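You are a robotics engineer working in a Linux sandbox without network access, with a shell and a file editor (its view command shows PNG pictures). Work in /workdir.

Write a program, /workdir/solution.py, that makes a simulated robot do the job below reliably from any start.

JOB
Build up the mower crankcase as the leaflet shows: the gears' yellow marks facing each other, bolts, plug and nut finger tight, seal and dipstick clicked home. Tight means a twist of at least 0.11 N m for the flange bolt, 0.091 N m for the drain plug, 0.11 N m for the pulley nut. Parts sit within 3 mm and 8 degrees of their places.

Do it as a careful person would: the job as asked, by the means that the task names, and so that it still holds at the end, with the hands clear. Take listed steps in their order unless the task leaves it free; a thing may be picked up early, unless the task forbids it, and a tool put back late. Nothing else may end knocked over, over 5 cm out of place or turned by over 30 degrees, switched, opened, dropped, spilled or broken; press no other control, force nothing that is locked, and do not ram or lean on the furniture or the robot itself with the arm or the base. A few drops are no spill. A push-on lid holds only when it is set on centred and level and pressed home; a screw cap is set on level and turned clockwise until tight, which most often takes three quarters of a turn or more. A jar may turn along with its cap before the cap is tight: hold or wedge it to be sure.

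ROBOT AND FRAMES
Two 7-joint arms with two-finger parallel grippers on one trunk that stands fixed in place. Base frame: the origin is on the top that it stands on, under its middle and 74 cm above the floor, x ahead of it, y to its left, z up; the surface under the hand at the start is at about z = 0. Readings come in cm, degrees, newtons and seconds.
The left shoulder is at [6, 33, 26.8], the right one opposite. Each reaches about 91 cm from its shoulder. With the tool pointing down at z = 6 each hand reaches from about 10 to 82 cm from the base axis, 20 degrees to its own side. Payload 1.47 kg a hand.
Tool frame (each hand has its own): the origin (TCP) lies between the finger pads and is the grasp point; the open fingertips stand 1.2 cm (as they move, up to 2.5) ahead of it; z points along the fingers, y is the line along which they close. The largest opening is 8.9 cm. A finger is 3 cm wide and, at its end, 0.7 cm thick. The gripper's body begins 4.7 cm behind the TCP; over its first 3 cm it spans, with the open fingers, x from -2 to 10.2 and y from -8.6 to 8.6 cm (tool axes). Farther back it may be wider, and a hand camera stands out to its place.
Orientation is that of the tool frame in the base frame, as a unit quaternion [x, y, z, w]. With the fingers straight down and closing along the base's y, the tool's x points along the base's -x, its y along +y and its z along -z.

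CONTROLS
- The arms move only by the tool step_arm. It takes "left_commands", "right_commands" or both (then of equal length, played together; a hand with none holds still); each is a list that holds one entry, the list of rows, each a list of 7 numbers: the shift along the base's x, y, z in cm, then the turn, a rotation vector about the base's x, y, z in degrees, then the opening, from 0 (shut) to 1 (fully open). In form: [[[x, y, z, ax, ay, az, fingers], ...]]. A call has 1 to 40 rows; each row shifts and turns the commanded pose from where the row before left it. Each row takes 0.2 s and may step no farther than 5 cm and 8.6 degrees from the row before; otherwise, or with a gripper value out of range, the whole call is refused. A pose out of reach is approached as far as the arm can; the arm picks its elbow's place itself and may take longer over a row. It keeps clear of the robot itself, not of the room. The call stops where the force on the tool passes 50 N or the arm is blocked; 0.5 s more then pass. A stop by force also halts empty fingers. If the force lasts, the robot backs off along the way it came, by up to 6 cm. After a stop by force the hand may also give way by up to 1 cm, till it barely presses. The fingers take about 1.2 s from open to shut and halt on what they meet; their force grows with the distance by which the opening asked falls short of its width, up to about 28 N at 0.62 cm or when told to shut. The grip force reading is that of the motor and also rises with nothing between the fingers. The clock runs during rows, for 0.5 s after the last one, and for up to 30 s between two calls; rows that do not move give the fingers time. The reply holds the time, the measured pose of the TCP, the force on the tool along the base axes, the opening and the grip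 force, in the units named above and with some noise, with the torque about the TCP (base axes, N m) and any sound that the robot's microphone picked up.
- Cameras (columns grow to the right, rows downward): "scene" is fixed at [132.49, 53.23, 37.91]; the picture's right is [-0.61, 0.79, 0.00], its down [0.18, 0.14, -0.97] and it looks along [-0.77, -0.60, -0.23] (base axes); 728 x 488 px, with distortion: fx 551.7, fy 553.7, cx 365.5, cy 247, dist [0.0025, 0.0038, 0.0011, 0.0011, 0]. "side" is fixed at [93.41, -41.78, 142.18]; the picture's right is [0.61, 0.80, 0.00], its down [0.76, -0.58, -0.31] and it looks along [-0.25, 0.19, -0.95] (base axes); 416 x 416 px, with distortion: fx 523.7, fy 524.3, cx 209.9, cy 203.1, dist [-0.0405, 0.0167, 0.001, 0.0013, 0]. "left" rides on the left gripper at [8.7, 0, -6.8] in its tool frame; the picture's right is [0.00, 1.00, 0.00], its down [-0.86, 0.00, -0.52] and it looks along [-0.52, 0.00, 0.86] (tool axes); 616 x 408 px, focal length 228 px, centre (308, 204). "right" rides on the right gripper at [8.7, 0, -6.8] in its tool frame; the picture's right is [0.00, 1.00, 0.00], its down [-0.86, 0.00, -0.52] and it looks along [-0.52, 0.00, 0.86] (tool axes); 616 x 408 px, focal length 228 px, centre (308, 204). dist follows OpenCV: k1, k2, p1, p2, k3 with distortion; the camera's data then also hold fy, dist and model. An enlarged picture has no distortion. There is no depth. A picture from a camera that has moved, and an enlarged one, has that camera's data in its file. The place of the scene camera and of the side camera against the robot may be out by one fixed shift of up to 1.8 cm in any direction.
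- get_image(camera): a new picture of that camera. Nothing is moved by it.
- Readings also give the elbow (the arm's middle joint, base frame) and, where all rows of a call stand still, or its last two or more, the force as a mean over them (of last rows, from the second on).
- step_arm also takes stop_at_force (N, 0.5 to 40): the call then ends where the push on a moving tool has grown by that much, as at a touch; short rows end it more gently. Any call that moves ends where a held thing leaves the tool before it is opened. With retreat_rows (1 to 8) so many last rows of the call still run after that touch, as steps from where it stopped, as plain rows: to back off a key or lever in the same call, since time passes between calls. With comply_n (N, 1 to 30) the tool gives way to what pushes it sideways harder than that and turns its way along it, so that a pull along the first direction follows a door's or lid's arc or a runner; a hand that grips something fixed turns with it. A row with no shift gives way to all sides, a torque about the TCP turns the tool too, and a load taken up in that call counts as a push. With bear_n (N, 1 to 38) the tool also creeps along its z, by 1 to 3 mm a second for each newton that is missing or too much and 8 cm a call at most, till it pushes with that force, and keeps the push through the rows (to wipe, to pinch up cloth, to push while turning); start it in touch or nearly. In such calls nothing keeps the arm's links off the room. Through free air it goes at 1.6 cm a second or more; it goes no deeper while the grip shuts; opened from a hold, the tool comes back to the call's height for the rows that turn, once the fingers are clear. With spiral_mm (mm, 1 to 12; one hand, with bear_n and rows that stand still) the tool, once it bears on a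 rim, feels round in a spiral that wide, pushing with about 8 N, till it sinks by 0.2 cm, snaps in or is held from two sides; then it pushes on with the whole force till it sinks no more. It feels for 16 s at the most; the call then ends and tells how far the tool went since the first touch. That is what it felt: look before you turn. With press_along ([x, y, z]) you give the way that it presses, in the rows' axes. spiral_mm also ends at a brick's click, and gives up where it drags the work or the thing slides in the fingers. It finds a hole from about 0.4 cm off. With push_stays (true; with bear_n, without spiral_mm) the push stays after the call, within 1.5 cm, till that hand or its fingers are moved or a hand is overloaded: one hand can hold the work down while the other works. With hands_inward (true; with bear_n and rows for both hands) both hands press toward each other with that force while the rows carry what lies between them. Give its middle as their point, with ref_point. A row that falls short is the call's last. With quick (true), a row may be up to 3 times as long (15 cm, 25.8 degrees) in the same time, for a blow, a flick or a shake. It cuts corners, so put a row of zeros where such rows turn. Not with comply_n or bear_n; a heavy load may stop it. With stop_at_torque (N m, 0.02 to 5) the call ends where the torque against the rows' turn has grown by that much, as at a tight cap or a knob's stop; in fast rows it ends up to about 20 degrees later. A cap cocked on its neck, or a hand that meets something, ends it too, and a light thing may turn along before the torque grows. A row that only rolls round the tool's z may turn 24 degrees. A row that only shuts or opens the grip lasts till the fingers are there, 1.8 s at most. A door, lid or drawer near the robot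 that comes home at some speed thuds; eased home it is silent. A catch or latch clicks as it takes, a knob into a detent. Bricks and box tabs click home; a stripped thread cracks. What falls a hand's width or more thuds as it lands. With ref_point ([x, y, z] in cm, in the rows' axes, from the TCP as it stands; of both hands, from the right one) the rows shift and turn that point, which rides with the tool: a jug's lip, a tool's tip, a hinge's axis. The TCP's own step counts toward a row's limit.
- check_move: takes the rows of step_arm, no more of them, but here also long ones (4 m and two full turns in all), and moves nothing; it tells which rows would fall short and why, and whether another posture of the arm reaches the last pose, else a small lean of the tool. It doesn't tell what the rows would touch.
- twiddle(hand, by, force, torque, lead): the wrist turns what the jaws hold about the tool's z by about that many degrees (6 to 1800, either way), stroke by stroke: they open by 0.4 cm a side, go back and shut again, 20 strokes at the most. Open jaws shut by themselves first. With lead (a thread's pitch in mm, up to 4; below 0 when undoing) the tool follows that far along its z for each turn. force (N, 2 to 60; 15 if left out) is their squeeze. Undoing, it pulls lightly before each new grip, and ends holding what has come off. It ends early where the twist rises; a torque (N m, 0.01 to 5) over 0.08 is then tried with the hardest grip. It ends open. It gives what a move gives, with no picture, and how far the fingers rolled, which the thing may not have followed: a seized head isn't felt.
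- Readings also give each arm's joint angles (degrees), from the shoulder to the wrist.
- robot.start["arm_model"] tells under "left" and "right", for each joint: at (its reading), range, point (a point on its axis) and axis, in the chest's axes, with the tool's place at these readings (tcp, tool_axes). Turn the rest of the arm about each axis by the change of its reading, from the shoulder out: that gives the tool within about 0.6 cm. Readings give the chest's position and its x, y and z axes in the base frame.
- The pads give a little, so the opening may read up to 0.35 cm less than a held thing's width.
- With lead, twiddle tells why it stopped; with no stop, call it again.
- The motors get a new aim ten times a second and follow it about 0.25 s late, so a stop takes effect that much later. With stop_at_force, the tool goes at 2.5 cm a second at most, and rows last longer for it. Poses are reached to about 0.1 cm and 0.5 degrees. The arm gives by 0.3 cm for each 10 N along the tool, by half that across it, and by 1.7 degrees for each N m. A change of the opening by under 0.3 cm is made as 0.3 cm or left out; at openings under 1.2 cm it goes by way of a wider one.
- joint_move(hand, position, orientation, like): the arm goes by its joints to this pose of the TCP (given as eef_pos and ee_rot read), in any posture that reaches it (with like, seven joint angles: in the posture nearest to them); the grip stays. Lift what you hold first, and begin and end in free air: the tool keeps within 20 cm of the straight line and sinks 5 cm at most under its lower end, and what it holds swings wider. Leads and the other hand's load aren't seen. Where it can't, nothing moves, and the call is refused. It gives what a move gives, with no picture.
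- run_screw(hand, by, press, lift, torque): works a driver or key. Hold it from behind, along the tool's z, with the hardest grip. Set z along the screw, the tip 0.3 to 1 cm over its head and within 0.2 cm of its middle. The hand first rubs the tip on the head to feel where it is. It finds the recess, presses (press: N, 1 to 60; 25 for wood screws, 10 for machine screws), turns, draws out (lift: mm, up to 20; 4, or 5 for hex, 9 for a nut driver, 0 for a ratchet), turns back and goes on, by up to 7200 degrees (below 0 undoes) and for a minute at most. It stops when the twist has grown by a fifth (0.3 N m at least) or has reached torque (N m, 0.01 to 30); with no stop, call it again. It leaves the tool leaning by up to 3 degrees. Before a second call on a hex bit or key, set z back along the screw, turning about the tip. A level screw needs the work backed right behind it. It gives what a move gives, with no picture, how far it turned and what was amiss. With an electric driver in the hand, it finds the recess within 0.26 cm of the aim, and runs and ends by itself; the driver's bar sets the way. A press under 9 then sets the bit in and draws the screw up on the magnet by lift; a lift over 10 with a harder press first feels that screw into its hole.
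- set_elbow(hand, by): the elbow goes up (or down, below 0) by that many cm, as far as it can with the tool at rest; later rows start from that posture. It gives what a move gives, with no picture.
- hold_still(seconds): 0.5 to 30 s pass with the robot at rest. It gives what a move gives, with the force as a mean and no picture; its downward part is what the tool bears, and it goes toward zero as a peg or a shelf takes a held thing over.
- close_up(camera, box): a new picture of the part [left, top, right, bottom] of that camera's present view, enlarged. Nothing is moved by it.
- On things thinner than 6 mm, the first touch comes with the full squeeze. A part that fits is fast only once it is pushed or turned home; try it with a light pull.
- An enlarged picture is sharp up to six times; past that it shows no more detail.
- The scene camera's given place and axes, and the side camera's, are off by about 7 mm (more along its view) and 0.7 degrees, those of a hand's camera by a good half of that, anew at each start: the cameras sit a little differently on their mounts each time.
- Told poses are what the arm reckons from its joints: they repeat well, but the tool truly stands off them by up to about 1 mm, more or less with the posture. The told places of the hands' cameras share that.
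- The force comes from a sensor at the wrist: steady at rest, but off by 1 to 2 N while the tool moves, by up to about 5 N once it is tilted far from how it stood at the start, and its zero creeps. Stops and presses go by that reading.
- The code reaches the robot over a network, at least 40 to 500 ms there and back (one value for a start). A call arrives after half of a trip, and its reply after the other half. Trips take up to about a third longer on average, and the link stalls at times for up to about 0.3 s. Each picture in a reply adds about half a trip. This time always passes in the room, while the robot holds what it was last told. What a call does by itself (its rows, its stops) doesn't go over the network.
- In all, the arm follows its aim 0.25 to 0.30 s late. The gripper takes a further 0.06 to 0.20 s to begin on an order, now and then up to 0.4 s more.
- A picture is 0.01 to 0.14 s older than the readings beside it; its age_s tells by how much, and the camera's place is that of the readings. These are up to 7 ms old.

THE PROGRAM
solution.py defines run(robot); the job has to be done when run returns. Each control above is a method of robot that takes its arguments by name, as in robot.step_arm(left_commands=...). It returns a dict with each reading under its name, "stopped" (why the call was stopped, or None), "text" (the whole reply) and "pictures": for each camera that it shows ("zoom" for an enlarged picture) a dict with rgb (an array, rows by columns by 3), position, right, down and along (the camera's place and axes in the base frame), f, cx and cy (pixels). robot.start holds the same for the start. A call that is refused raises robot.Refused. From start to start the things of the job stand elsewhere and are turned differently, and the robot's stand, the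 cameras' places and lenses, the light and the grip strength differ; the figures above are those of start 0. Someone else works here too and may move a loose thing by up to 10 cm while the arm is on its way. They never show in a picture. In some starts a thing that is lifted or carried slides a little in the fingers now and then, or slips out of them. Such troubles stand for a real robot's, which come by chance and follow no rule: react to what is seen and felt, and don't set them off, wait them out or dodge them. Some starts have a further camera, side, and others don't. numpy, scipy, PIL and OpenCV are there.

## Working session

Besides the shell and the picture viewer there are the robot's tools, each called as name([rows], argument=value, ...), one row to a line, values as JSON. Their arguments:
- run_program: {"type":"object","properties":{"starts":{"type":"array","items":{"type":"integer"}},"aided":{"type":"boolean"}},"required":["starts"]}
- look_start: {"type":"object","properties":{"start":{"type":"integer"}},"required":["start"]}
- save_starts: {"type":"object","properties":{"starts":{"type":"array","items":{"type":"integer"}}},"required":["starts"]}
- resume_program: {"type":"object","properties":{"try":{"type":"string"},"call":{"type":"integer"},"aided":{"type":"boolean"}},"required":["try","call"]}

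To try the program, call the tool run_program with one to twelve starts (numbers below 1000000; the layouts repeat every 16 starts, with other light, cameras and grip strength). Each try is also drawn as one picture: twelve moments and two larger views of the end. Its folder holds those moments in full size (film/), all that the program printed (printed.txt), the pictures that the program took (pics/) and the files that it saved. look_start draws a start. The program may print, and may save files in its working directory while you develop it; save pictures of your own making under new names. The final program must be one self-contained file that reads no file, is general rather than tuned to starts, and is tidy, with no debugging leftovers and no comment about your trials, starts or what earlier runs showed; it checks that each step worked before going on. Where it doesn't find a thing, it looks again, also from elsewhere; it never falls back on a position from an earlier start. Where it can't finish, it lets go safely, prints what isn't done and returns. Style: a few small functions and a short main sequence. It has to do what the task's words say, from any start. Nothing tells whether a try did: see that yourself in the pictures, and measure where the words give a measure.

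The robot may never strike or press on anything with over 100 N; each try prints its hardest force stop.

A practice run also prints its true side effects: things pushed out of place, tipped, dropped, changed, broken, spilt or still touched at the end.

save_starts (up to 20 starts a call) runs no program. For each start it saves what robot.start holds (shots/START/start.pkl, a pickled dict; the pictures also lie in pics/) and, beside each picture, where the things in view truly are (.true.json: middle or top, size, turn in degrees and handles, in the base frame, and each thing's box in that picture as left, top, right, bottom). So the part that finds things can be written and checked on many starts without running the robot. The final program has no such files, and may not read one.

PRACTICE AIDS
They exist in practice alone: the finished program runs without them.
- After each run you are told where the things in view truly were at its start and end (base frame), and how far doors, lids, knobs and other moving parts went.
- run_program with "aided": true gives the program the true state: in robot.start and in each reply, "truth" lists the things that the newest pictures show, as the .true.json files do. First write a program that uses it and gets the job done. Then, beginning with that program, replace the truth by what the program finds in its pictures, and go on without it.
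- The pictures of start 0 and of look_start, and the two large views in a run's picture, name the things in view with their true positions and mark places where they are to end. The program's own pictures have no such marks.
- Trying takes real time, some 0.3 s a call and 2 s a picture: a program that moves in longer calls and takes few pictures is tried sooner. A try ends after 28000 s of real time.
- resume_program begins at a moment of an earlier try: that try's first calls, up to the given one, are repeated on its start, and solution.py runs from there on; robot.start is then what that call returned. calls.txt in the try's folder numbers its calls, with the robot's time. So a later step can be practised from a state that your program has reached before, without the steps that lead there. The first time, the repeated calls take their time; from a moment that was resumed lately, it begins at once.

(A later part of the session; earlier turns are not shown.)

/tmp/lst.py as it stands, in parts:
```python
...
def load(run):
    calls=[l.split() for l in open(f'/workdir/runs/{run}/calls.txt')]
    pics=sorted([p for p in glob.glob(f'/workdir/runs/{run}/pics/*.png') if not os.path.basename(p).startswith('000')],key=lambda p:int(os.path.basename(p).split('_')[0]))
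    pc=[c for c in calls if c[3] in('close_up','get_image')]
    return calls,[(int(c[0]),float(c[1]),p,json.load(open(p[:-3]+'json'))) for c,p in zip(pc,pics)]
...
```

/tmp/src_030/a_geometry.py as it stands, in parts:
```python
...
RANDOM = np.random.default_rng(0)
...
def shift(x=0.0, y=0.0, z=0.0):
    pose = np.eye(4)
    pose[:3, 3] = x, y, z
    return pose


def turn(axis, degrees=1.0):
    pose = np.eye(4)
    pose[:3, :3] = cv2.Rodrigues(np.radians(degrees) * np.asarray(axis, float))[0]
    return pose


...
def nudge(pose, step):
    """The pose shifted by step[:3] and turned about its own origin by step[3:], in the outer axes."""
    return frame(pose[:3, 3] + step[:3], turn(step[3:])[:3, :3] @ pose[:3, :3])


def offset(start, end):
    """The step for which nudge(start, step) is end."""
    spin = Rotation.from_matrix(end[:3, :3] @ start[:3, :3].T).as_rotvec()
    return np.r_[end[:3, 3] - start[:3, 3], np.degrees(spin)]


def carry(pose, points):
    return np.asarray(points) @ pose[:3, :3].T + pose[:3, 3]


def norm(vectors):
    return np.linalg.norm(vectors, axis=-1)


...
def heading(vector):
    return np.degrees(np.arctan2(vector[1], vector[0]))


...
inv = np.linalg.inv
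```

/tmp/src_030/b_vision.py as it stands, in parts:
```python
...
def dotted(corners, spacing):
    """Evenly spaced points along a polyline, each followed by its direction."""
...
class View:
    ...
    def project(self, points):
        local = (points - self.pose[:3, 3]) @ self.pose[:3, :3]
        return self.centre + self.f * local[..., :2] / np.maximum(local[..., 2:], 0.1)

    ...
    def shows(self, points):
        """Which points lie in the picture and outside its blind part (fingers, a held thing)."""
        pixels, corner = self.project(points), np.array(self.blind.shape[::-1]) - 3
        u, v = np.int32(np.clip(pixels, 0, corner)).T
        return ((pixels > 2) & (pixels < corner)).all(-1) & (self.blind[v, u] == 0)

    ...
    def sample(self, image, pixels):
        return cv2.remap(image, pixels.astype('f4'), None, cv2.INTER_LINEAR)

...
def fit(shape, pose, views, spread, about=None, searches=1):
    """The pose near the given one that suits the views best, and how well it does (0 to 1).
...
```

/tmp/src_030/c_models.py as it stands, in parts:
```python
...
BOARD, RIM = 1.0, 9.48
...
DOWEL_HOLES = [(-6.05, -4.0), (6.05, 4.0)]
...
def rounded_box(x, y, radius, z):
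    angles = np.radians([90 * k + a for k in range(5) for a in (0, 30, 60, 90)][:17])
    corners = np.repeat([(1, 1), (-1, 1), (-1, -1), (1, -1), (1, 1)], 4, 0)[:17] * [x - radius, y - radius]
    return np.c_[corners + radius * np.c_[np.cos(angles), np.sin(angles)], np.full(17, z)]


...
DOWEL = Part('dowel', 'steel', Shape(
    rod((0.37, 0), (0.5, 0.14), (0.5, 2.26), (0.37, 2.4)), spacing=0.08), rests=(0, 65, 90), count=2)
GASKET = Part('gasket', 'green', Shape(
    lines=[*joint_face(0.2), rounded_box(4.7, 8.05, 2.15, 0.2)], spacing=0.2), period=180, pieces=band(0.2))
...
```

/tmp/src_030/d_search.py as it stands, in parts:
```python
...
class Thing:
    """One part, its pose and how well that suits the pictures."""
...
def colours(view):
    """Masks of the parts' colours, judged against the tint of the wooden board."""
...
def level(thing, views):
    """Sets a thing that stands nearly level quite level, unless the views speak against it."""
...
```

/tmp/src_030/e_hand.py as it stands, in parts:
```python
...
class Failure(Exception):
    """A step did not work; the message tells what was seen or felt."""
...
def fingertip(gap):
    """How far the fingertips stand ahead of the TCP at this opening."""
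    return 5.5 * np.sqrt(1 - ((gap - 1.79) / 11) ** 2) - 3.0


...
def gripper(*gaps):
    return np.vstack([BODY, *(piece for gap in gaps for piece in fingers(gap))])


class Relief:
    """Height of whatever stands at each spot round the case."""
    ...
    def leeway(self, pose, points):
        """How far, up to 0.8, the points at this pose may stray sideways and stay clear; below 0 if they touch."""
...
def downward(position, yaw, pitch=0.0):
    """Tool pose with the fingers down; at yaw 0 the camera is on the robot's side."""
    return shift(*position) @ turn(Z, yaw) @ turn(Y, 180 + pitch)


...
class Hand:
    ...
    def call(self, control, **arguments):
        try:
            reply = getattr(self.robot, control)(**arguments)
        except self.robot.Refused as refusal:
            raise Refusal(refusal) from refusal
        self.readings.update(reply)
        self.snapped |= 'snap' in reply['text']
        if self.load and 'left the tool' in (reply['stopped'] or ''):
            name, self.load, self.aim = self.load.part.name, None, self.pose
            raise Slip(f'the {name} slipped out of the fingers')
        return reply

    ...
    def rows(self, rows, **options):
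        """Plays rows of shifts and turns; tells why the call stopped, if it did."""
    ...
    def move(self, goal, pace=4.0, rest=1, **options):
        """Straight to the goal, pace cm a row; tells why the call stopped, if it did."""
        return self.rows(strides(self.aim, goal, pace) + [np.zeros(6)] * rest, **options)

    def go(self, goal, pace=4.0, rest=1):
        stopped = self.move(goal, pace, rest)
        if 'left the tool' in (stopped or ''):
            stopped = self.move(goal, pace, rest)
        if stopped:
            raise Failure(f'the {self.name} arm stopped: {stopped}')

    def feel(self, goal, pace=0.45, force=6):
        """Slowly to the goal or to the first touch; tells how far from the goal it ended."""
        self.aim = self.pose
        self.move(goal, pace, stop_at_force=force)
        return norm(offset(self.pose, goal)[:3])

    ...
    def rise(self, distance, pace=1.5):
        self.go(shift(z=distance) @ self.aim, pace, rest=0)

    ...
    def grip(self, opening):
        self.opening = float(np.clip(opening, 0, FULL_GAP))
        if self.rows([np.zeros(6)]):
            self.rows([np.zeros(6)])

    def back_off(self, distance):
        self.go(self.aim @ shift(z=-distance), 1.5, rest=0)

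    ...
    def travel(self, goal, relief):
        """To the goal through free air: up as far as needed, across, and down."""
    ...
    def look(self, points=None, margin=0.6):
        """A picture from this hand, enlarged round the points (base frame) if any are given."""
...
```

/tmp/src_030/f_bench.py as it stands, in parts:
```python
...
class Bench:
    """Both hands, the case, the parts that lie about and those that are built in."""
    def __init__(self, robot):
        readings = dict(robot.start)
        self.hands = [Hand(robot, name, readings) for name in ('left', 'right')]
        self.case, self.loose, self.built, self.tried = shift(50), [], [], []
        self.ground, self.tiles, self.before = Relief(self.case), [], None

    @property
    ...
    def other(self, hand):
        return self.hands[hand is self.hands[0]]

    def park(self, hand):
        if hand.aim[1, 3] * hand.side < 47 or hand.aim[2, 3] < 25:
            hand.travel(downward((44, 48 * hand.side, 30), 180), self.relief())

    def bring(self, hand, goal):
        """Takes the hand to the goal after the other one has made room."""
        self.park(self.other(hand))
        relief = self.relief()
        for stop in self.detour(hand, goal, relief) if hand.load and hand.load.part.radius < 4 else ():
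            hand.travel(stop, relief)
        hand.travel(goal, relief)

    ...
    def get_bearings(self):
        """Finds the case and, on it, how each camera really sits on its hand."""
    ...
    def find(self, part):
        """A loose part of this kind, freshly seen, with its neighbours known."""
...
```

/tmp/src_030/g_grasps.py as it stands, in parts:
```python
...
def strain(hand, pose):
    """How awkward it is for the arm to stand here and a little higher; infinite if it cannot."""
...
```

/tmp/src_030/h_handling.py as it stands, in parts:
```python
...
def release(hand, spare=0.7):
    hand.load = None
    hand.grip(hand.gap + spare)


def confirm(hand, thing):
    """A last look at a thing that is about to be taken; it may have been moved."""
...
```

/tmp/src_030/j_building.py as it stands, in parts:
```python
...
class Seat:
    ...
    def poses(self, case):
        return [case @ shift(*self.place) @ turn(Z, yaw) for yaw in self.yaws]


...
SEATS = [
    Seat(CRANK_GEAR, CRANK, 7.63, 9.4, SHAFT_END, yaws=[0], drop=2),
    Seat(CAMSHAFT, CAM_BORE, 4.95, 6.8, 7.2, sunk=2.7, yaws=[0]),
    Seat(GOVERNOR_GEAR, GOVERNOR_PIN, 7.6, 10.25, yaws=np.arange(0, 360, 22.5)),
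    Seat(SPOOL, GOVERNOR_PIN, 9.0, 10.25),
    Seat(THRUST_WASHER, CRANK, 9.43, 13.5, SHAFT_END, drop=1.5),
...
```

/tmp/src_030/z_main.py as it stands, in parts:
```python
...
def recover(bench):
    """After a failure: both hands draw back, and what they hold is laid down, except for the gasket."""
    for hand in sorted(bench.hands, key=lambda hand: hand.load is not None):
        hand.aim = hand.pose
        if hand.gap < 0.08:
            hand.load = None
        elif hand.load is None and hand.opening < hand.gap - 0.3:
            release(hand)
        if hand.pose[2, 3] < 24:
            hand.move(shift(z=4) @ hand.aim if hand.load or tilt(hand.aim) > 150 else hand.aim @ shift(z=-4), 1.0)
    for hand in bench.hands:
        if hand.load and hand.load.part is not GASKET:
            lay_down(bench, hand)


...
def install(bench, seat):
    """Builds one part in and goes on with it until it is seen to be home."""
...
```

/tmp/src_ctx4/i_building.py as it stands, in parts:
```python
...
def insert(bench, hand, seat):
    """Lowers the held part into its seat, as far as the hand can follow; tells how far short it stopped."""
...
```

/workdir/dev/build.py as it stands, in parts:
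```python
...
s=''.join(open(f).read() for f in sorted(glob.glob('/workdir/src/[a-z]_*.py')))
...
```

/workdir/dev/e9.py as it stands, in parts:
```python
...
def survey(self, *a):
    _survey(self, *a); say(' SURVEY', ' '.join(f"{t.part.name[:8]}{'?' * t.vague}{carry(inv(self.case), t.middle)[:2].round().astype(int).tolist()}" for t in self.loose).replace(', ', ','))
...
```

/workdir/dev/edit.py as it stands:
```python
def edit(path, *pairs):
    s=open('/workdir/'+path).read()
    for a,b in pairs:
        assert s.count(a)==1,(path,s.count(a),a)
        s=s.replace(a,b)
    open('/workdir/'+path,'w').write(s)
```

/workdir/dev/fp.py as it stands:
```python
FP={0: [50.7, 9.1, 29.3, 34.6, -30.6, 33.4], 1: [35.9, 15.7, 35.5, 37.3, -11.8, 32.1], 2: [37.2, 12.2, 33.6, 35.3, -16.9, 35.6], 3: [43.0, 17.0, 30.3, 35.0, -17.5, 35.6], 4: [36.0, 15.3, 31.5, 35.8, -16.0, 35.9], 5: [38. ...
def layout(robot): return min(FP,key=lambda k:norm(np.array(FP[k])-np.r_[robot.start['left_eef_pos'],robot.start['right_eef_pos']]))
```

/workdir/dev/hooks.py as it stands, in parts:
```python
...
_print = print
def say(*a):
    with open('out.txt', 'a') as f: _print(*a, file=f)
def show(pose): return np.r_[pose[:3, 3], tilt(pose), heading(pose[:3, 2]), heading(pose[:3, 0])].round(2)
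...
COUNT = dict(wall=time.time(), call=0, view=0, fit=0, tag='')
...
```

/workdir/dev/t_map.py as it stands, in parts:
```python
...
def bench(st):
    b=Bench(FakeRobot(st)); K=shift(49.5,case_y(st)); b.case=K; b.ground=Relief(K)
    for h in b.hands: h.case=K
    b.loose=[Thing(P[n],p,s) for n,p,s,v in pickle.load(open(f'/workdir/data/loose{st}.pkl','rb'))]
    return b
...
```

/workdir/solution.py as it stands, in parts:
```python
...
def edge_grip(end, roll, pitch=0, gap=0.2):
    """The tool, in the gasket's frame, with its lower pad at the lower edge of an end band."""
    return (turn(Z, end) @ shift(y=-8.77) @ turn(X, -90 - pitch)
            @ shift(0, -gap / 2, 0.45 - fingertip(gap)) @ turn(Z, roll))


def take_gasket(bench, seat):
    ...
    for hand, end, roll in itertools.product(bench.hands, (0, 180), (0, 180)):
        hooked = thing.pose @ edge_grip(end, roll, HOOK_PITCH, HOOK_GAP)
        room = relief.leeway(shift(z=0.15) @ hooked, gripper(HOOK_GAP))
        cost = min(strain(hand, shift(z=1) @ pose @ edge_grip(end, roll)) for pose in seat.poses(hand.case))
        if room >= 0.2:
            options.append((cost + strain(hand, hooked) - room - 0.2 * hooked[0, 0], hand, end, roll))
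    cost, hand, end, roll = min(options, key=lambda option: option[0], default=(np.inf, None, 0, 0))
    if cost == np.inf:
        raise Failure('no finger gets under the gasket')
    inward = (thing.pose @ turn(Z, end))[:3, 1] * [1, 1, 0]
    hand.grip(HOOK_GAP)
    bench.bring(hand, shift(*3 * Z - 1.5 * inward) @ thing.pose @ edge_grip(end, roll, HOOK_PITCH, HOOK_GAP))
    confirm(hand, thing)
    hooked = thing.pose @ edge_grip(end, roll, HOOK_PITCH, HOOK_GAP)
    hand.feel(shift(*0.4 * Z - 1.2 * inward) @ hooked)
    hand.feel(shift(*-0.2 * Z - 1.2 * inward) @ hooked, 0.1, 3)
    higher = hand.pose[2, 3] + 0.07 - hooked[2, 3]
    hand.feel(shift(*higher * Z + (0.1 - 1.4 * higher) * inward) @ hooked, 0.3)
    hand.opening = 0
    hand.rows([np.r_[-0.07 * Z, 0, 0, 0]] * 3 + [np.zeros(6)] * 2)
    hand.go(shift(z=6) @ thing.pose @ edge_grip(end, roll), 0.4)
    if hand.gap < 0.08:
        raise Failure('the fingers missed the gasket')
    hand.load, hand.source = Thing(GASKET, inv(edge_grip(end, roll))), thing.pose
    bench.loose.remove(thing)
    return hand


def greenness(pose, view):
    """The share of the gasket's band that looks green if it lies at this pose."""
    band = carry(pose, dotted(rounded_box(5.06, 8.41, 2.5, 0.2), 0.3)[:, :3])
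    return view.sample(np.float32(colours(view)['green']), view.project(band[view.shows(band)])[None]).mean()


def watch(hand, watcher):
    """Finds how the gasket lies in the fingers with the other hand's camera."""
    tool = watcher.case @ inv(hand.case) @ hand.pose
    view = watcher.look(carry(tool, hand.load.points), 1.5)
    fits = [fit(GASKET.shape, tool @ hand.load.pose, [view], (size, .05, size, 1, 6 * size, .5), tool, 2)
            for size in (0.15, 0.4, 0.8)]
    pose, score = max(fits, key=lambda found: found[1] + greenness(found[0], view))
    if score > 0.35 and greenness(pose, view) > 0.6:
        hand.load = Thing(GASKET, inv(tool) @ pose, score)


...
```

```bash
cd /workdir && cat > src/i_gasket.py <<'EOF'


# ---------------------------------------------------------------- the gasket, which may only be held by its faces

HOOK_PITCH, HOOK_GAP = 36, 1.0
EYES = np.c_[DOWEL_HOLES, [0, 0]]


def edge_grip(end, roll, pitch=0, gap=0.2):
    """The tool, in the gasket's frame, with its lower pad at the lower edge of an end band."""
    return (turn(Z, end) @ shift(y=-8.77) @ turn(X, -90 - pitch)
            @ shift(0, -gap / 2, 0.45 - fingertip(gap)) @ turn(Z, roll))


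def watching_post(bench):
    return downward(carry(bench.case, (-7, 0, 28)), 180, 15)


def sight_dowels(bench, watcher):
    """The shift and turn, in the case's frame, from the dowels' holes to their tops as the watcher sees them."""
    bench.bring(watcher, watching_post(bench))
    tops = []
    for seat in (seat for seat in SEATS if seat.part is DOWEL):
        pose = watcher.case @ inv(bench.case) @ seat.occupant.pose
        view = watcher.look(carry(pose, DOWEL.points), 1)
        seen, score = fit(seat.shape, pose, [view], (.12, .12, .02, 0, 0, 0), searches=2)
        tops.append(carry(inv(watcher.case) @ (seen if score > 0.4 else pose), DOWEL.height * Z))
    return shift(*np.mean(tops, 0)[:2]) @ turn(Z, heading(tops[1] - tops[0]) - heading(EYES[1] - EYES[0]))


def hook(hand, hooked, inward):
    """Slides the lower finger under the band and shuts on its faces.

    It goes in by small steps so as not to catch the band edge to edge; the aslant fingers' gap tells the depth.
    """
    hand.feel(shift(*0.4 * Z - 1.2 * inward) @ hooked)
    hand.feel(shift(*-0.2 * Z - 1.2 * inward) @ hooked, 0.1, 3)
    higher = max(hand.pose[2, 3] + 0.07 - hooked[2, 3], -0.08)
    for depth in (-0.2, -0.08, 0.04, 0.16):
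        for _ in range(2):
            hand.feel(shift(*higher * Z + (0.1 - 1.4 * higher) * inward) @ hooked @ shift(z=depth), 0.3)
        hand.opening = 0
        hand.rows([np.r_[-0.07 * Z, 0, 0, 0]] * 3 + [np.zeros(6)] * 2)
        if hand.gap > 0.27:
            return
        hand.opening = HOOK_GAP
        hand.rows([np.r_[0.07 * Z, 0, 0, 0]] * 3 + [np.zeros(6)] * 2)
    hand.back_off(1.5)
    raise Failure('the fingers missed the gasket')


def take_gasket(bench, seat):
    """Takes the gasket by an end that stands free and lifts it level."""
    thing, options = bench.find(GASKET), []
    relief = bench.relief(thing)
    for hand, end, roll in itertools.product(bench.hands, (0, 180), (0, 180)):
        hooked = thing.pose @ edge_grip(end, roll, HOOK_PITCH, HOOK_GAP)
        room = relief.leeway(shift(z=0.15) @ hooked, gripper(HOOK_GAP))
        cost = min(strain(hand, shift(z=1) @ pose @ edge_grip(end, roll)) for pose in seat.poses(hand.case))
        if room >= 0.2:
            options.append((cost + strain(hand, hooked) - room - 0.2 * hooked[0, 0], hand, end, roll))
    cost, hand, end, roll = min(options, key=lambda option: option[0], default=(np.inf, None, 0, 0))
    if cost == np.inf:
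        raise Failure('no finger gets under the gasket')
    bench.dowels = sight_dowels(bench, bench.other(hand))
    inward = (thing.pose @ turn(Z, end))[:3, 1] * [1, 1, 0]
    hand.grip(HOOK_GAP)
    bench.bring(hand, shift(*3 * Z - 1.5 * inward) @ thing.pose @ edge_grip(end, roll, HOOK_PITCH, HOOK_GAP))
    confirm(hand, thing)
    hook(hand, thing.pose @ edge_grip(end, roll, HOOK_PITCH, HOOK_GAP), inward)
    hand.go(shift(z=6) @ thing.pose @ edge_grip(end, roll), 0.4)
    if hand.gap < 0.08:
        raise Failure('the gasket slipped out of the fingers')
    hand.load, hand.source = Thing(GASKET, inv(edge_grip(end, roll))), thing.pose
    bench.loose.remove(thing)
    return hand


def greenness(pose, view):
    """The share of the gasket's band that looks green if it lies at this pose."""
    band = carry(pose, dotted(rounded_box(5.06, 8.41, 2.5, 0.2), 0.3)[:, :3])
    return view.sample(np.float32(colours(view)['green']), view.project(band[view.shows(band)])[None]).mean()


def watch(hand, watcher):
    """Finds how the gasket lies in the fingers with the other hand's camera."""
    tool = watcher.case @ inv(hand.case) @ hand.pose
    view = watcher.look(carry(tool, hand.load.points), 1.5)
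    fits = [fit(GASKET.shape, tool @ hand.load.pose, [view], (size, .05, size, 1, 6 * size, .5), tool, 2)
            for size in (0.15, 0.4, 0.8)]
    fits.append(fit(GASKET.shape, tool @ hand.load.pose, [view], (.1, .05, .1, 5, 1, 2), tool, 2))
    pose, score = max(fits, key=lambda found: found[1] + greenness(found[0], view))
    if score > 0.35 and greenness(pose, view) > 0.6:
        hand.load = Thing(GASKET, inv(tool) @ pose, score)


def thread(hand, watcher, pose):
    """Centres the gasket's eyes just over the dowels and lowers them; tells whether both dowels went through."""
    for count, height in enumerate((2.2, 1.9, 1.8, 1.8, 1.8)):
        hand.feel(shift(z=height) @ pose @ inv(hand.load.pose), 0.3, 4)
        watch(hand, watcher)
        if count and norm((carry(hand.held, EYES) - carry(pose, EYES))[:, :2]).max() < 0.05:
            break
    for height in (1.7, 0.85):
        hand.feel(shift(z=height) @ pose @ inv(hand.load.pose), 0.15, 4)
    watch(hand, watcher)
    return carry(hand.held, EYES)[:, 2].max() < RIM + 1.2


def lay_gasket(bench, hand, seat):
    """Threads the gasket on the dowels, sets its far end on the rim, and draws the lower finger out."""
    watcher = bench.other(hand)
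    pose = min(seat.poses(hand.case @ bench.dowels),
               key=lambda pose: strain(hand, shift(z=1) @ pose @ inv(hand.load.pose)))
    tool = pose @ inv(hand.load.pose)
    bench.bring(hand, shift(z=seat.top + 1.5 - RIM) @ tool)
    seat.served = True
    hand.feel(shift(z=2.6) @ tool)
    watcher.travel(watching_post(bench), bench.relief())
    watch(hand, watcher)
    for aside in (0 * X, 0 * X, 0.13 * X, -0.13 * X, 0.13 * Y, -0.13 * Y):
        if thread(hand, watcher, shift(*aside) @ pose):
            break
        hand.rise(1.4, 0.3)
        watch(hand, watcher)
    pose = shift(z=0.47) @ nudge(pose, np.r_[aside, 2.5 * np.cross(Z, tool[:3, 2])])
    hand.feel(pose @ inv(hand.load.pose), 0.15, 4)
    release(hand, 0.35)
    hand.back_off(4)
    bench.park(watcher)
EOF
python3 - <<'EOF'
import sys; sys.path.insert(0,'dev')
from edit import edit
edit('src/f_bench.py',("        self.ground, self.tiles, self.before = Relief(self.case), [], None\n","        self.ground, self.tiles, self.before, self.dowels = Relief(self.case), [], None, shift()\n"))
edit('src/e_hand.py',("""        if self.load and 'left the tool' in (reply['stopped'] or ''):
""","""        pinched = self.opening > 0 and self.gap > self.opening + 0.07
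        if self.load and 'left the tool' in (reply['stopped'] or '') and not pinched:
"""),
("""        stopped = self.move(goal, pace, rest)
        if 'left the tool' in (stopped or ''):
            stopped = self.move(goal, pace, rest)
        if stopped:
""","""        for _ in range(5):
            stopped = self.move(goal, pace, rest)
            if 'left the tool' not in (stopped or ''):
                break
        if stopped:
"""))
edit('src/z_main.py',("hand.opening < hand.gap - 0.3:","hand.opening < hand.gap - 0.08:"))
EOF
cat dev/build.py; grep -n "def say\|def keep\|def show\|def watch\|def truth\|_watch\|_take\|_laygas" -A6 dev/*.py | head -120; grep -n "left the tool" -B2 -A3 runs/030*start96*/calls.txt 2>/dev/null | head -40; ls; ls runs | tail -8
```

```text
import glob,sys
s=''.join(open(f).read() for f in sorted(glob.glob('/workdir/src/[a-z]_*.py')))
if len(sys.argv)>1:
    s+=open('/workdir/dev/hooks.py').read()
    for f in sys.argv[1:]: s+='\n'+open(f).read()
open('/workdir/solution.py','w').write(s); compile(s,'solution.py','exec'); print(len(s.split('\n')),'lines')
dev/hooks.py:7:def say(*a):
dev/hooks.py-8-    with open('out.txt', 'a') as f: _print(*a, file=f)
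dev/hooks.py:9:def show(pose): return np.r_[pose[:3, 3], tilt(pose), heading(pose[:3, 2]), heading(pose[:3, 0])].round(2)
dev/hooks.py-10-def who(skip=2):
dev/hooks.py-11-    f, names = sys._getframe(skip), []
dev/hooks.py-12-    while f and len(names) < 5 and f.f_code.co_name != 'run':
dev/hooks.py-13-        names.append(f.f_code.co_name); f = f.f_back
dev/hooks.py-14-    return '<'.join(n for n in names if n not in ('rows', 'move', '<listcomp>', '<genexpr>'))
dev/hooks.py-15-COUNT = dict(wall=time.time(), call=0, view=0, fit=0, tag='')
--
dev/hooks.py:37:def keep(**k):
dev/hooks.py-38-    with open('views.pkl', 'ab') as f: pickle.dump(k, f)
dev/hooks.py-39-_go = Hand.go
dev/hooks.py-40-def go(self, *a, **k):
dev/hooks.py-41-    _go(self, *a, **k)
dev/hooks.py-42-    if k.get('rest', 1): say('     off', offset(self.aim, self.pose))
dev/hooks.py-43-Hand.call, Hand.look, Hand.go = call, look, go
--
dev/lib.py:21:def show(pose): return np.r_[pose[:3,3],tilt(pose),heading(pose[:3,2]),heading(pose[:3,0])].round(3)
dev/lib.py-22-def crisp(shape,pose,views):
dev/lib.py-23-    c=[]
dev/lib.py-24-    for v in views:
dev/lib.py-25-        pts,px,n=v.trace(shape,pose)
dev/lib.py-26-        if len(px): c.append(v.contrast(px[:,None],n)[:,0]**2)
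dev/lib.py-27-    return np.concatenate(c).mean() if c else 0
--
dev/lib.py:41:def truth(st):
dev/lib.py-42-    T={}
dev/lib.py-43-    for f in glob.glob(f'/workdir/shots/{st}/pics/*.true.json'):
dev/lib.py-44-        for t in json.load(open(f))['things']: T[(t['name'],tuple(t['centre']))]=t
dev/lib.py-45-    return list(T.values())
dev/lib.py-46-def case_y(st): return [t for t in truth(st) if 'gasket' in t['name']][0]['centre'][1]+27.5
dev/lib.py-47-def calibrated(log,c,tags=('cal','case')):
data
dev
pics
runs
shots
solution.py
src
start0
tmp
mock1
mock12
mock13
mock15
mock2
mock5
mock6
mock9
```

```bash
cd /workdir && cat dev/hooks.py | sed -n 15,80p; cat > dev/e12.py <<'EOF'
_watch, _thread, _sd, _hook = watch, thread, sight_dowels, hook
def watch(hand, watcher):
    _watch(hand, watcher)
    say(' WATCH', show(inv(hand.case) @ hand.held), round(float(hand.load.score), 2), 'in hand', offset(COUNT.setdefault('g0', hand.load.pose), hand.load.pose).round(2),
        'eyes', carry(inv(hand.case) @ hand.held, EYES).round(3).tolist(), 'gap', hand.gap)
def thread(hand, watcher, pose):
    say(' THREAD to', carry(inv(hand.case) @ pose, EYES).round(3).tolist()); r = _thread(hand, watcher, pose); say(' THREADED', r); COUNT.setdefault('res', []).append(bool(r)); return r
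def sight_dowels(bench, watcher):
    r = _sd(bench, watcher); say(' DOWELS', carry(r, EYES).round(3).tolist(), [carry(inv(bench.case) @ s.occupant.pose, 2.4 * Z).round(3).tolist() for s in SEATS[6:8]]); return r
def hook(hand, hooked, inward):
    say(' HOOK', show(hooked)); _hook(hand, hooked, inward); say(' HOOKED gap', hand.gap, offset(hooked, hand.pose).round(2)); COUNT.setdefault('res', []).append(hand.gap)
def run(robot):
    b = Bench(robot); COUNT['bench'] = b; say('layout', layout(robot))
    b.get_bearings(); b.survey(); res = COUNT.setdefault('res', [])
    try:
        for k in (6, 7):
            COUNT['step'] = k; say('STEP', k, SEATS[k].part.name, 'call', COUNT['call'], 't', b.hands[0].readings['time_s'])
            install(b, SEATS[k])
        k = COUNT['step'] = 8; seat = SEATS[8]; say('STEP', k, SEATS[k].part.name, 'call', COUNT['call'], 't', b.hands[0].readings['time_s'])
        first = thread
        def repeated(hand, watcher, pose):
            for i in range(0 if COUNT.get('rep') else 2):
                first(hand, watcher, pose); hand.rise(1.8, 0.3)
                hand.feel(nudge(hand.pose, np.r_[RANDOM.normal(0, .2, 2), 0, 0, 0, RANDOM.normal(0, 1)])); watch(hand, watcher)
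            COUNT['rep'] = 1
            return first(hand, watcher, pose)
        globals()['thread'] = repeated
        install(b, seat); res.append('in')
    except Failure as e:
        res.append(str(e)); say('FAIL', e); recover(b)
    _print(res)
    raise SystemError('partial test only')
EOF
awk 'length>120' src/*.py; python3 dev/build.py dev/fp.py dev/e9.py && time python3 dev/mock.py 3 | tail -5
```

```text
COUNT = dict(wall=time.time(), call=0, view=0, fit=0, tag='')
_call, _look, _fit = Hand.call, Hand.look, fit
def call(self, control, **a):
    COUNT['call'] += 1
    try: r = _call(self, control, **a)
    except Slip as e:
        say(f"  #{COUNT['call']} t={self.readings['time_s']:.0f} {self.name[0]} {control} {who()} p={self.reading('eef_pos')} stopped SLIP {e} {'thud' in self.readings['text']}"); raise
    except Refusal as e:
        COUNT['call'] -= 1; say('  REFUSED', control, e, self.reading('eef_pos'), self.reading('joint angles'), {k: np.round(v, 2).tolist() for k, v in a.items() if k in ('position', 'orientation', 'like')}); raise
    if control not in ('close_up', 'get_image'):
        o = {k: v for k, v in a.items() if not k.endswith('commands') and k not in ('hand', 'position', 'orientation', 'like')}
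        n = [len(v[0]) for k, v in a.items() if k.endswith('commands')]
        extra = ' '.join(l for l in r['text'].split('\n') if not l.startswith(('left_', 'right_', 'time_s', 'chest')) and 'joints allow' not in l)
        say(f"  #{COUNT['call']} t={r['time_s']:.0f} {self.name[0]} {control}{n or ''} {o or ''} {who()} p={self.reading('eef_pos')} f={self.reading('ft_force')} g={self.gap} j={self.reading('joint angles')[[0,1,2,6]].round()} w={time.time()-COUNT['wall']:.0f} {extra[:400]}")
    return r
def look(self, *a, **k):
    v = _look(self, *a, **k); v.number = COUNT['view']; COUNT['view'] += 1
    with open('views.pkl', 'ab') as f:
        pickle.dump(dict(kind='view', number=v.number, png=cv2.imencode('.png', v.rgb)[1], f=v.f, centre=v.centre, pose=v.pose, tool=self.pose, gap=self.gap,
                         hand=self.name, case=self.case, wood=self.wood, blind=cv2.imencode('.png', v.blind)[1], who=who(), tag=COUNT['tag'], call=COUNT['call']), f)
    say(f'  view {v.number} {who()} f={v.f:.0f}')
    return v
def keep(**k):
    with open('views.pkl', 'ab') as f: pickle.dump(k, f)
_go = Hand.go
def go(self, *a, **k):
    _go(self, *a, **k)
    if k.get('rest', 1): say('     off', offset(self.aim, self.pose))
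Hand.call, Hand.look, Hand.go = call, look, go
def fit(shape, pose, views, spread, *a, **k):
    r = _fit(shape, pose, views, spread, *a, **k)
    w = who()
    if not w.startswith(('candidates', 'calibrate', 'hunt', 'level')):
        name = next((p.name for p in KIT if p.shape.solids is shape.solids), 'case')
        keep(kind='fit', name=name, start=pose, pose=r[0], score=r[1], views=[v.number for v in views], who=w)
        about = a[0] if a and a[0] is not None else np.eye(4)
        d = offset(pose, r[0])
        say(f'  fit {name} v{views[0].number} {w.split("<")[0]} s={r[1]:.2f} d={np.r_[d[:3] @ about[:3, :3], d[3:] @ about[:3, :3]]} -> {show(r[0])}')
    return r
_inspect, _pick = Bench.inspect, pick
def inspect(self, thing):
    r = _inspect(self, thing)
    say(f' inspect {thing.part.name}{"?" * thing.vague} {show(thing.pose)} ->', r and (r.part.name, show(r.pose), round(r.score, 2)))
    if r: keep(kind='fit', name=r.part.name, start=thing.pose, pose=r.pose, score=r.score, views=[COUNT['view'] - 2, COUNT['view'] - 1], who='inspect')
    return r
def pick(bench, thing, hand, grasp, opening):
    T = thing.pose @ grasp.tool
    say(f' pick {thing.part.name} {hand.name} tool {show(T)} in part {show(grasp.tool)} width {grasp.width:.2f} opening {opening:.2f} cost {grasp.cost:.2f} j {hand.joints_for(T).round()}')
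    return _pick(bench, thing, hand, grasp, opening)
Bench.inspect = inspect
def pictures_back(robot):
    robot.start.setdefault('pictures', {})
    for n in ('left', 'right'):
        if n not in robot.start['pictures']: robot.start['pictures'][n] = dict(cx=308., cy=204., f=robot.get_image(camera=n)['pictures'][n]['f'], rgb=np.zeros((408, 616, 3)))
2222 lines
bad [] last 19
real	0m42.413s
user	0m41.908s
sys	0m0.258s
```

```bash
cd /workdir && python3 dev/build.py dev/fp.py dev/e9.py dev/e12.py
```

```text
2255 lines
```

run_program(starts=[96,99,14], aided=true)

```text
start 96: the program crashed; ended at 791 s after 444 calls; force stops 2, the hardest at 50 N; side effects: none; picture: runs/031_start96/film.png
truly, at the start (base frame, cm): crank gear middle [64.8, -40.5, 1.9], turned -107.0 degrees; camshaft middle [55.0, -35.6, 4.0], turned 12.0 degrees; governor gear middle [61.9, -23.5, 1.7], turned 67.0 degrees; governor spool middle [46.5, -50.9, 1.9], turned 157.0 degrees; thrust washer middle [54.5, -26.5, 2.0], turned 90.0 degrees; crank bearing middle [63.8, -49.0, 1.6], turned 28.0 degrees; dowel pin middle [60.6, -17.8, 2.2], turned -38.0 degrees; dowel pin middle [66.4, -29.0, 1.2], turned -76.0 degrees; case gasket middle [41.5, -37.5, 2.1], turned 90.0 degrees; sump cover middle [43.0, 28.9, 2.6], turned -85.0 degrees; drive pulley middle [42.5, 10.8, 2.0], turned -102.0 degrees; pulley washer middle [54.5, 23.0, 2.1], turned 90.0 degrees; flange bolt middle [66.0, -7.2, 1.3], turned 35.0 degrees; flange bolt middle [63.5, -0.2, 1.7], turned 92.0 degrees; flange bolt middle [50.4, 4.9, 1.7], turned 30.0 degrees; flange bolt middle [58.5, 8.6, 1.7], turned -57.0 degrees
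truly, at the end (base frame, cm): crank gear middle [64.8, -40.5, 1.9], turned -107.0 degrees; camshaft middle [55.0, -35.6, 4.0], turned 12.0 degrees; governor gear middle [61.9, -23.5, 1.7], turned 67.0 degrees; governor spool middle [46.5, -50.9, 1.9], turned 157.0 degrees; thrust washer middle [54.5, -26.5, 2.0], turned 90.0 degrees; crank bearing middle [63.8, -49.0, 1.6], turned 28.0 degrees; dowel pin middle [55.6, -5.9, 9.9], turned -12.0 degrees; dowel pin middle [43.5, -14.0, 9.8], turned -58.0 degrees; case gasket middle [41.4, -35.1, 2.1], turned 91.0 degrees; sump cover middle [43.0, 28.9, 2.6], turned -85.0 degrees; drive pulley middle [42.5, 10.8, 2.0], turned -102.0 degrees; pulley washer middle [54.5, 23.0, 2.1], turned 90.0 degrees; flange bolt middle [66.1, -7.3, 1.3], turned 22.0 degrees; flange bolt middle [63.5, -0.2, 1.7], turned 92.0 degrees; flange bolt middle [50.4, 4.9, 1.7], turned 30.0 degrees; flange bolt middle [58.5, 8.6, 1.7], turned -57.0 degrees
['the gasket could not be built in']
Traceback (most recent call last):
  File "solution.py", line 2254, in run
    raise SystemError('partial test only')
SystemError: partial test only

start 99: the program crashed; ended at 557 s after 355 calls; force stops 1, the hardest at 50 N; side effects: none; picture: runs/031_start99/film.png
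truly, at the start (base frame, cm): crank gear middle [64.3, -28.3, 1.9], turned -18.0 degrees; camshaft middle [59.0, -20.0, 4.2], turned 90.0 degrees; governor gear middle [63.5, -10.6, 1.7], turned -121.0 degrees; governor spool middle [60.7, -35.7, 1.9], turned -154.0 degrees; thrust washer middle [54.5, -11.5, 2.0], turned 90.0 degrees; crank bearing middle [54.0, -28.5, 1.6], turned 90.0 degrees; dowel pin middle [66.2, -5.5, 1.2], turned 22.0 degrees; dowel pin middle [66.7, 15.2, 0.5], turned 77.0 degrees; case gasket middle [41.5, -22.5, 2.1], turned 90.0 degrees; sump cover middle [41.5, 32.4, 2.6], turned 90.0 degrees; drive pulley middle [60.0, 45.1, 2.0], turned 168.0 degrees; pulley washer middle [54.5, 38.0, 2.1], turned 90.0 degrees; flange bolt middle [34.9, 14.8, 1.7], turned 123.0 degrees; flange bolt middle [61.1, 10.3, 1.7], turned -25.0 degrees; flange bolt middle [57.3, 20.1, 1.7], turned 10.0 degrees; flange bolt middle [62.3, 23.5, 3.1], turned 90.0 degrees
truly, at the end (base frame, cm): crank gear middle [64.3, -28.3, 1.9], turned -18.0 degrees; camshaft middle [59.0, -20.0, 4.2], turned 90.0 degrees; governor gear middle [63.5, -10.6, 1.7], turned -121.0 degrees; governor spool middle [60.7, -35.7, 1.9], turned -154.0 degrees; thrust washer middle [54.5, -11.5, 2.0], turned 90.0 degrees; crank bearing middle [54.0, -28.5, 1.6], turned 90.0 degrees; dowel pin middle [43.5, 1.0, 9.9], turned 55.0 degrees; dowel pin middle [55.6, 9.0, 9.7], turned -120.0 degrees; case gasket middle [49.6, 5.1, 9.6], turned 90.0 degrees; sump cover middle [41.5, 32.4, 2.6], turned 90.0 degrees; drive pulley middle [60.0, 45.1, 2.0], turned 168.0 degrees; pulley washer middle [54.5, 38.0, 2.1], turned 90.0 degrees; flange bolt middle [34.9, 14.8, 1.7], turned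 123.0 degrees; flange bolt middle [61.1, 10.3, 1.7], turned -25.0 degrees; flange bolt middle [57.3, 20.1, 1.7], turned 10.0 degrees; flange bolt middle [62.3, 23.5, 3.1], turned 90.0 degrees
[0.29, True, True, False, False, False, False, False, False, 'in']
Traceback (most recent call last):
  File "solution.py", line 2254, in run
    raise SystemError('partial test only')
SystemError: partial test only

start 14: the program crashed; ended at 835 s after 465 calls; force stops 2, the hardest at 50 N; side effects: none; picture: runs/031_start14/film.png
truly, at the start (base frame, cm): crank gear middle [61.0, -46.5, 1.9], turned 159.0 degrees; camshaft middle [59.0, -35.0, 4.2], turned 90.0 degrees; governor gear middle [62.0, -26.5, 1.7], turned 90.0 degrees; governor spool middle [52.2, -47.8, 1.9], turned 180.0 degrees; thrust washer middle [54.5, -26.5, 2.0], turned 90.0 degrees; crank bearing middle [54.0, -43.5, 1.6], turned 90.0 degrees; dowel pin middle [66.7, -15.5, 0.5], turned -88.0 degrees; dowel pin middle [59.5, -20.0, 2.2], turned -76.0 degrees; case gasket middle [41.5, -37.5, 2.1], turned 90.0 degrees; sump cover middle [41.5, 17.4, 2.6], turned 90.0 degrees; drive pulley middle [58.4, 32.3, 1.7], turned 41.0 degrees; pulley washer middle [54.5, 23.0, 2.1], turned 90.0 degrees; flange bolt middle [60.7, 1.1, 1.7], turned 93.0 degrees; flange bolt middle [59.5, -11.1, 1.7], turned 101.0 degrees; flange bolt middle [64.1, 5.3, 1.7], turned 85.0 degrees; flange bolt middle [67.6, -3.1, 0.7], turned -4.0 degrees
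truly, at the end (base frame, cm): crank gear middle [61.0, -46.5, 1.9], turned 159.0 degrees; camshaft middle [59.0, -35.0, 4.2], turned 90.0 degrees; governor gear middle [62.0, -26.5, 1.7], turned 90.0 degrees; governor spool middle [52.2, -47.8, 1.9], turned 180.0 degrees; thrust washer middle [54.5, -26.5, 2.0], turned 90.0 degrees; crank bearing middle [54.0, -43.5, 1.6], turned 90.0 degrees; dowel pin middle [43.5, -14.0, 9.7], turned 112.0 degrees; dowel pin middle [55.5, -6.0, 9.7], turned -35.0 degrees; case gasket middle [41.4, -35.1, 2.1], turned 91.0 degrees; sump cover middle [41.5, 17.4, 2.6], turned 90.0 degrees; drive pulley middle [58.4, 32.3, 1.7], turned 41.0 degrees; pulley washer middle [54.5, 23.0, 2.1], turned 90.0 degrees; flange bolt middle [60.7, 1.1, 1.7], turned 93.0 degrees; flange bolt middle [59.5, -11.1, 1.7], turned 101.0 degrees; flange bolt middle [64.1, 5.3, 1.7], turned 85.0 degrees; flange bolt middle [67.6, -3.1, 0.7], turned -4.0 degrees
['the gasket could not be built in']
Traceback (most recent call last):
  File "solution.py", line 2254, in run
    raise SystemError('partial test only')
SystemError: partial test only
```

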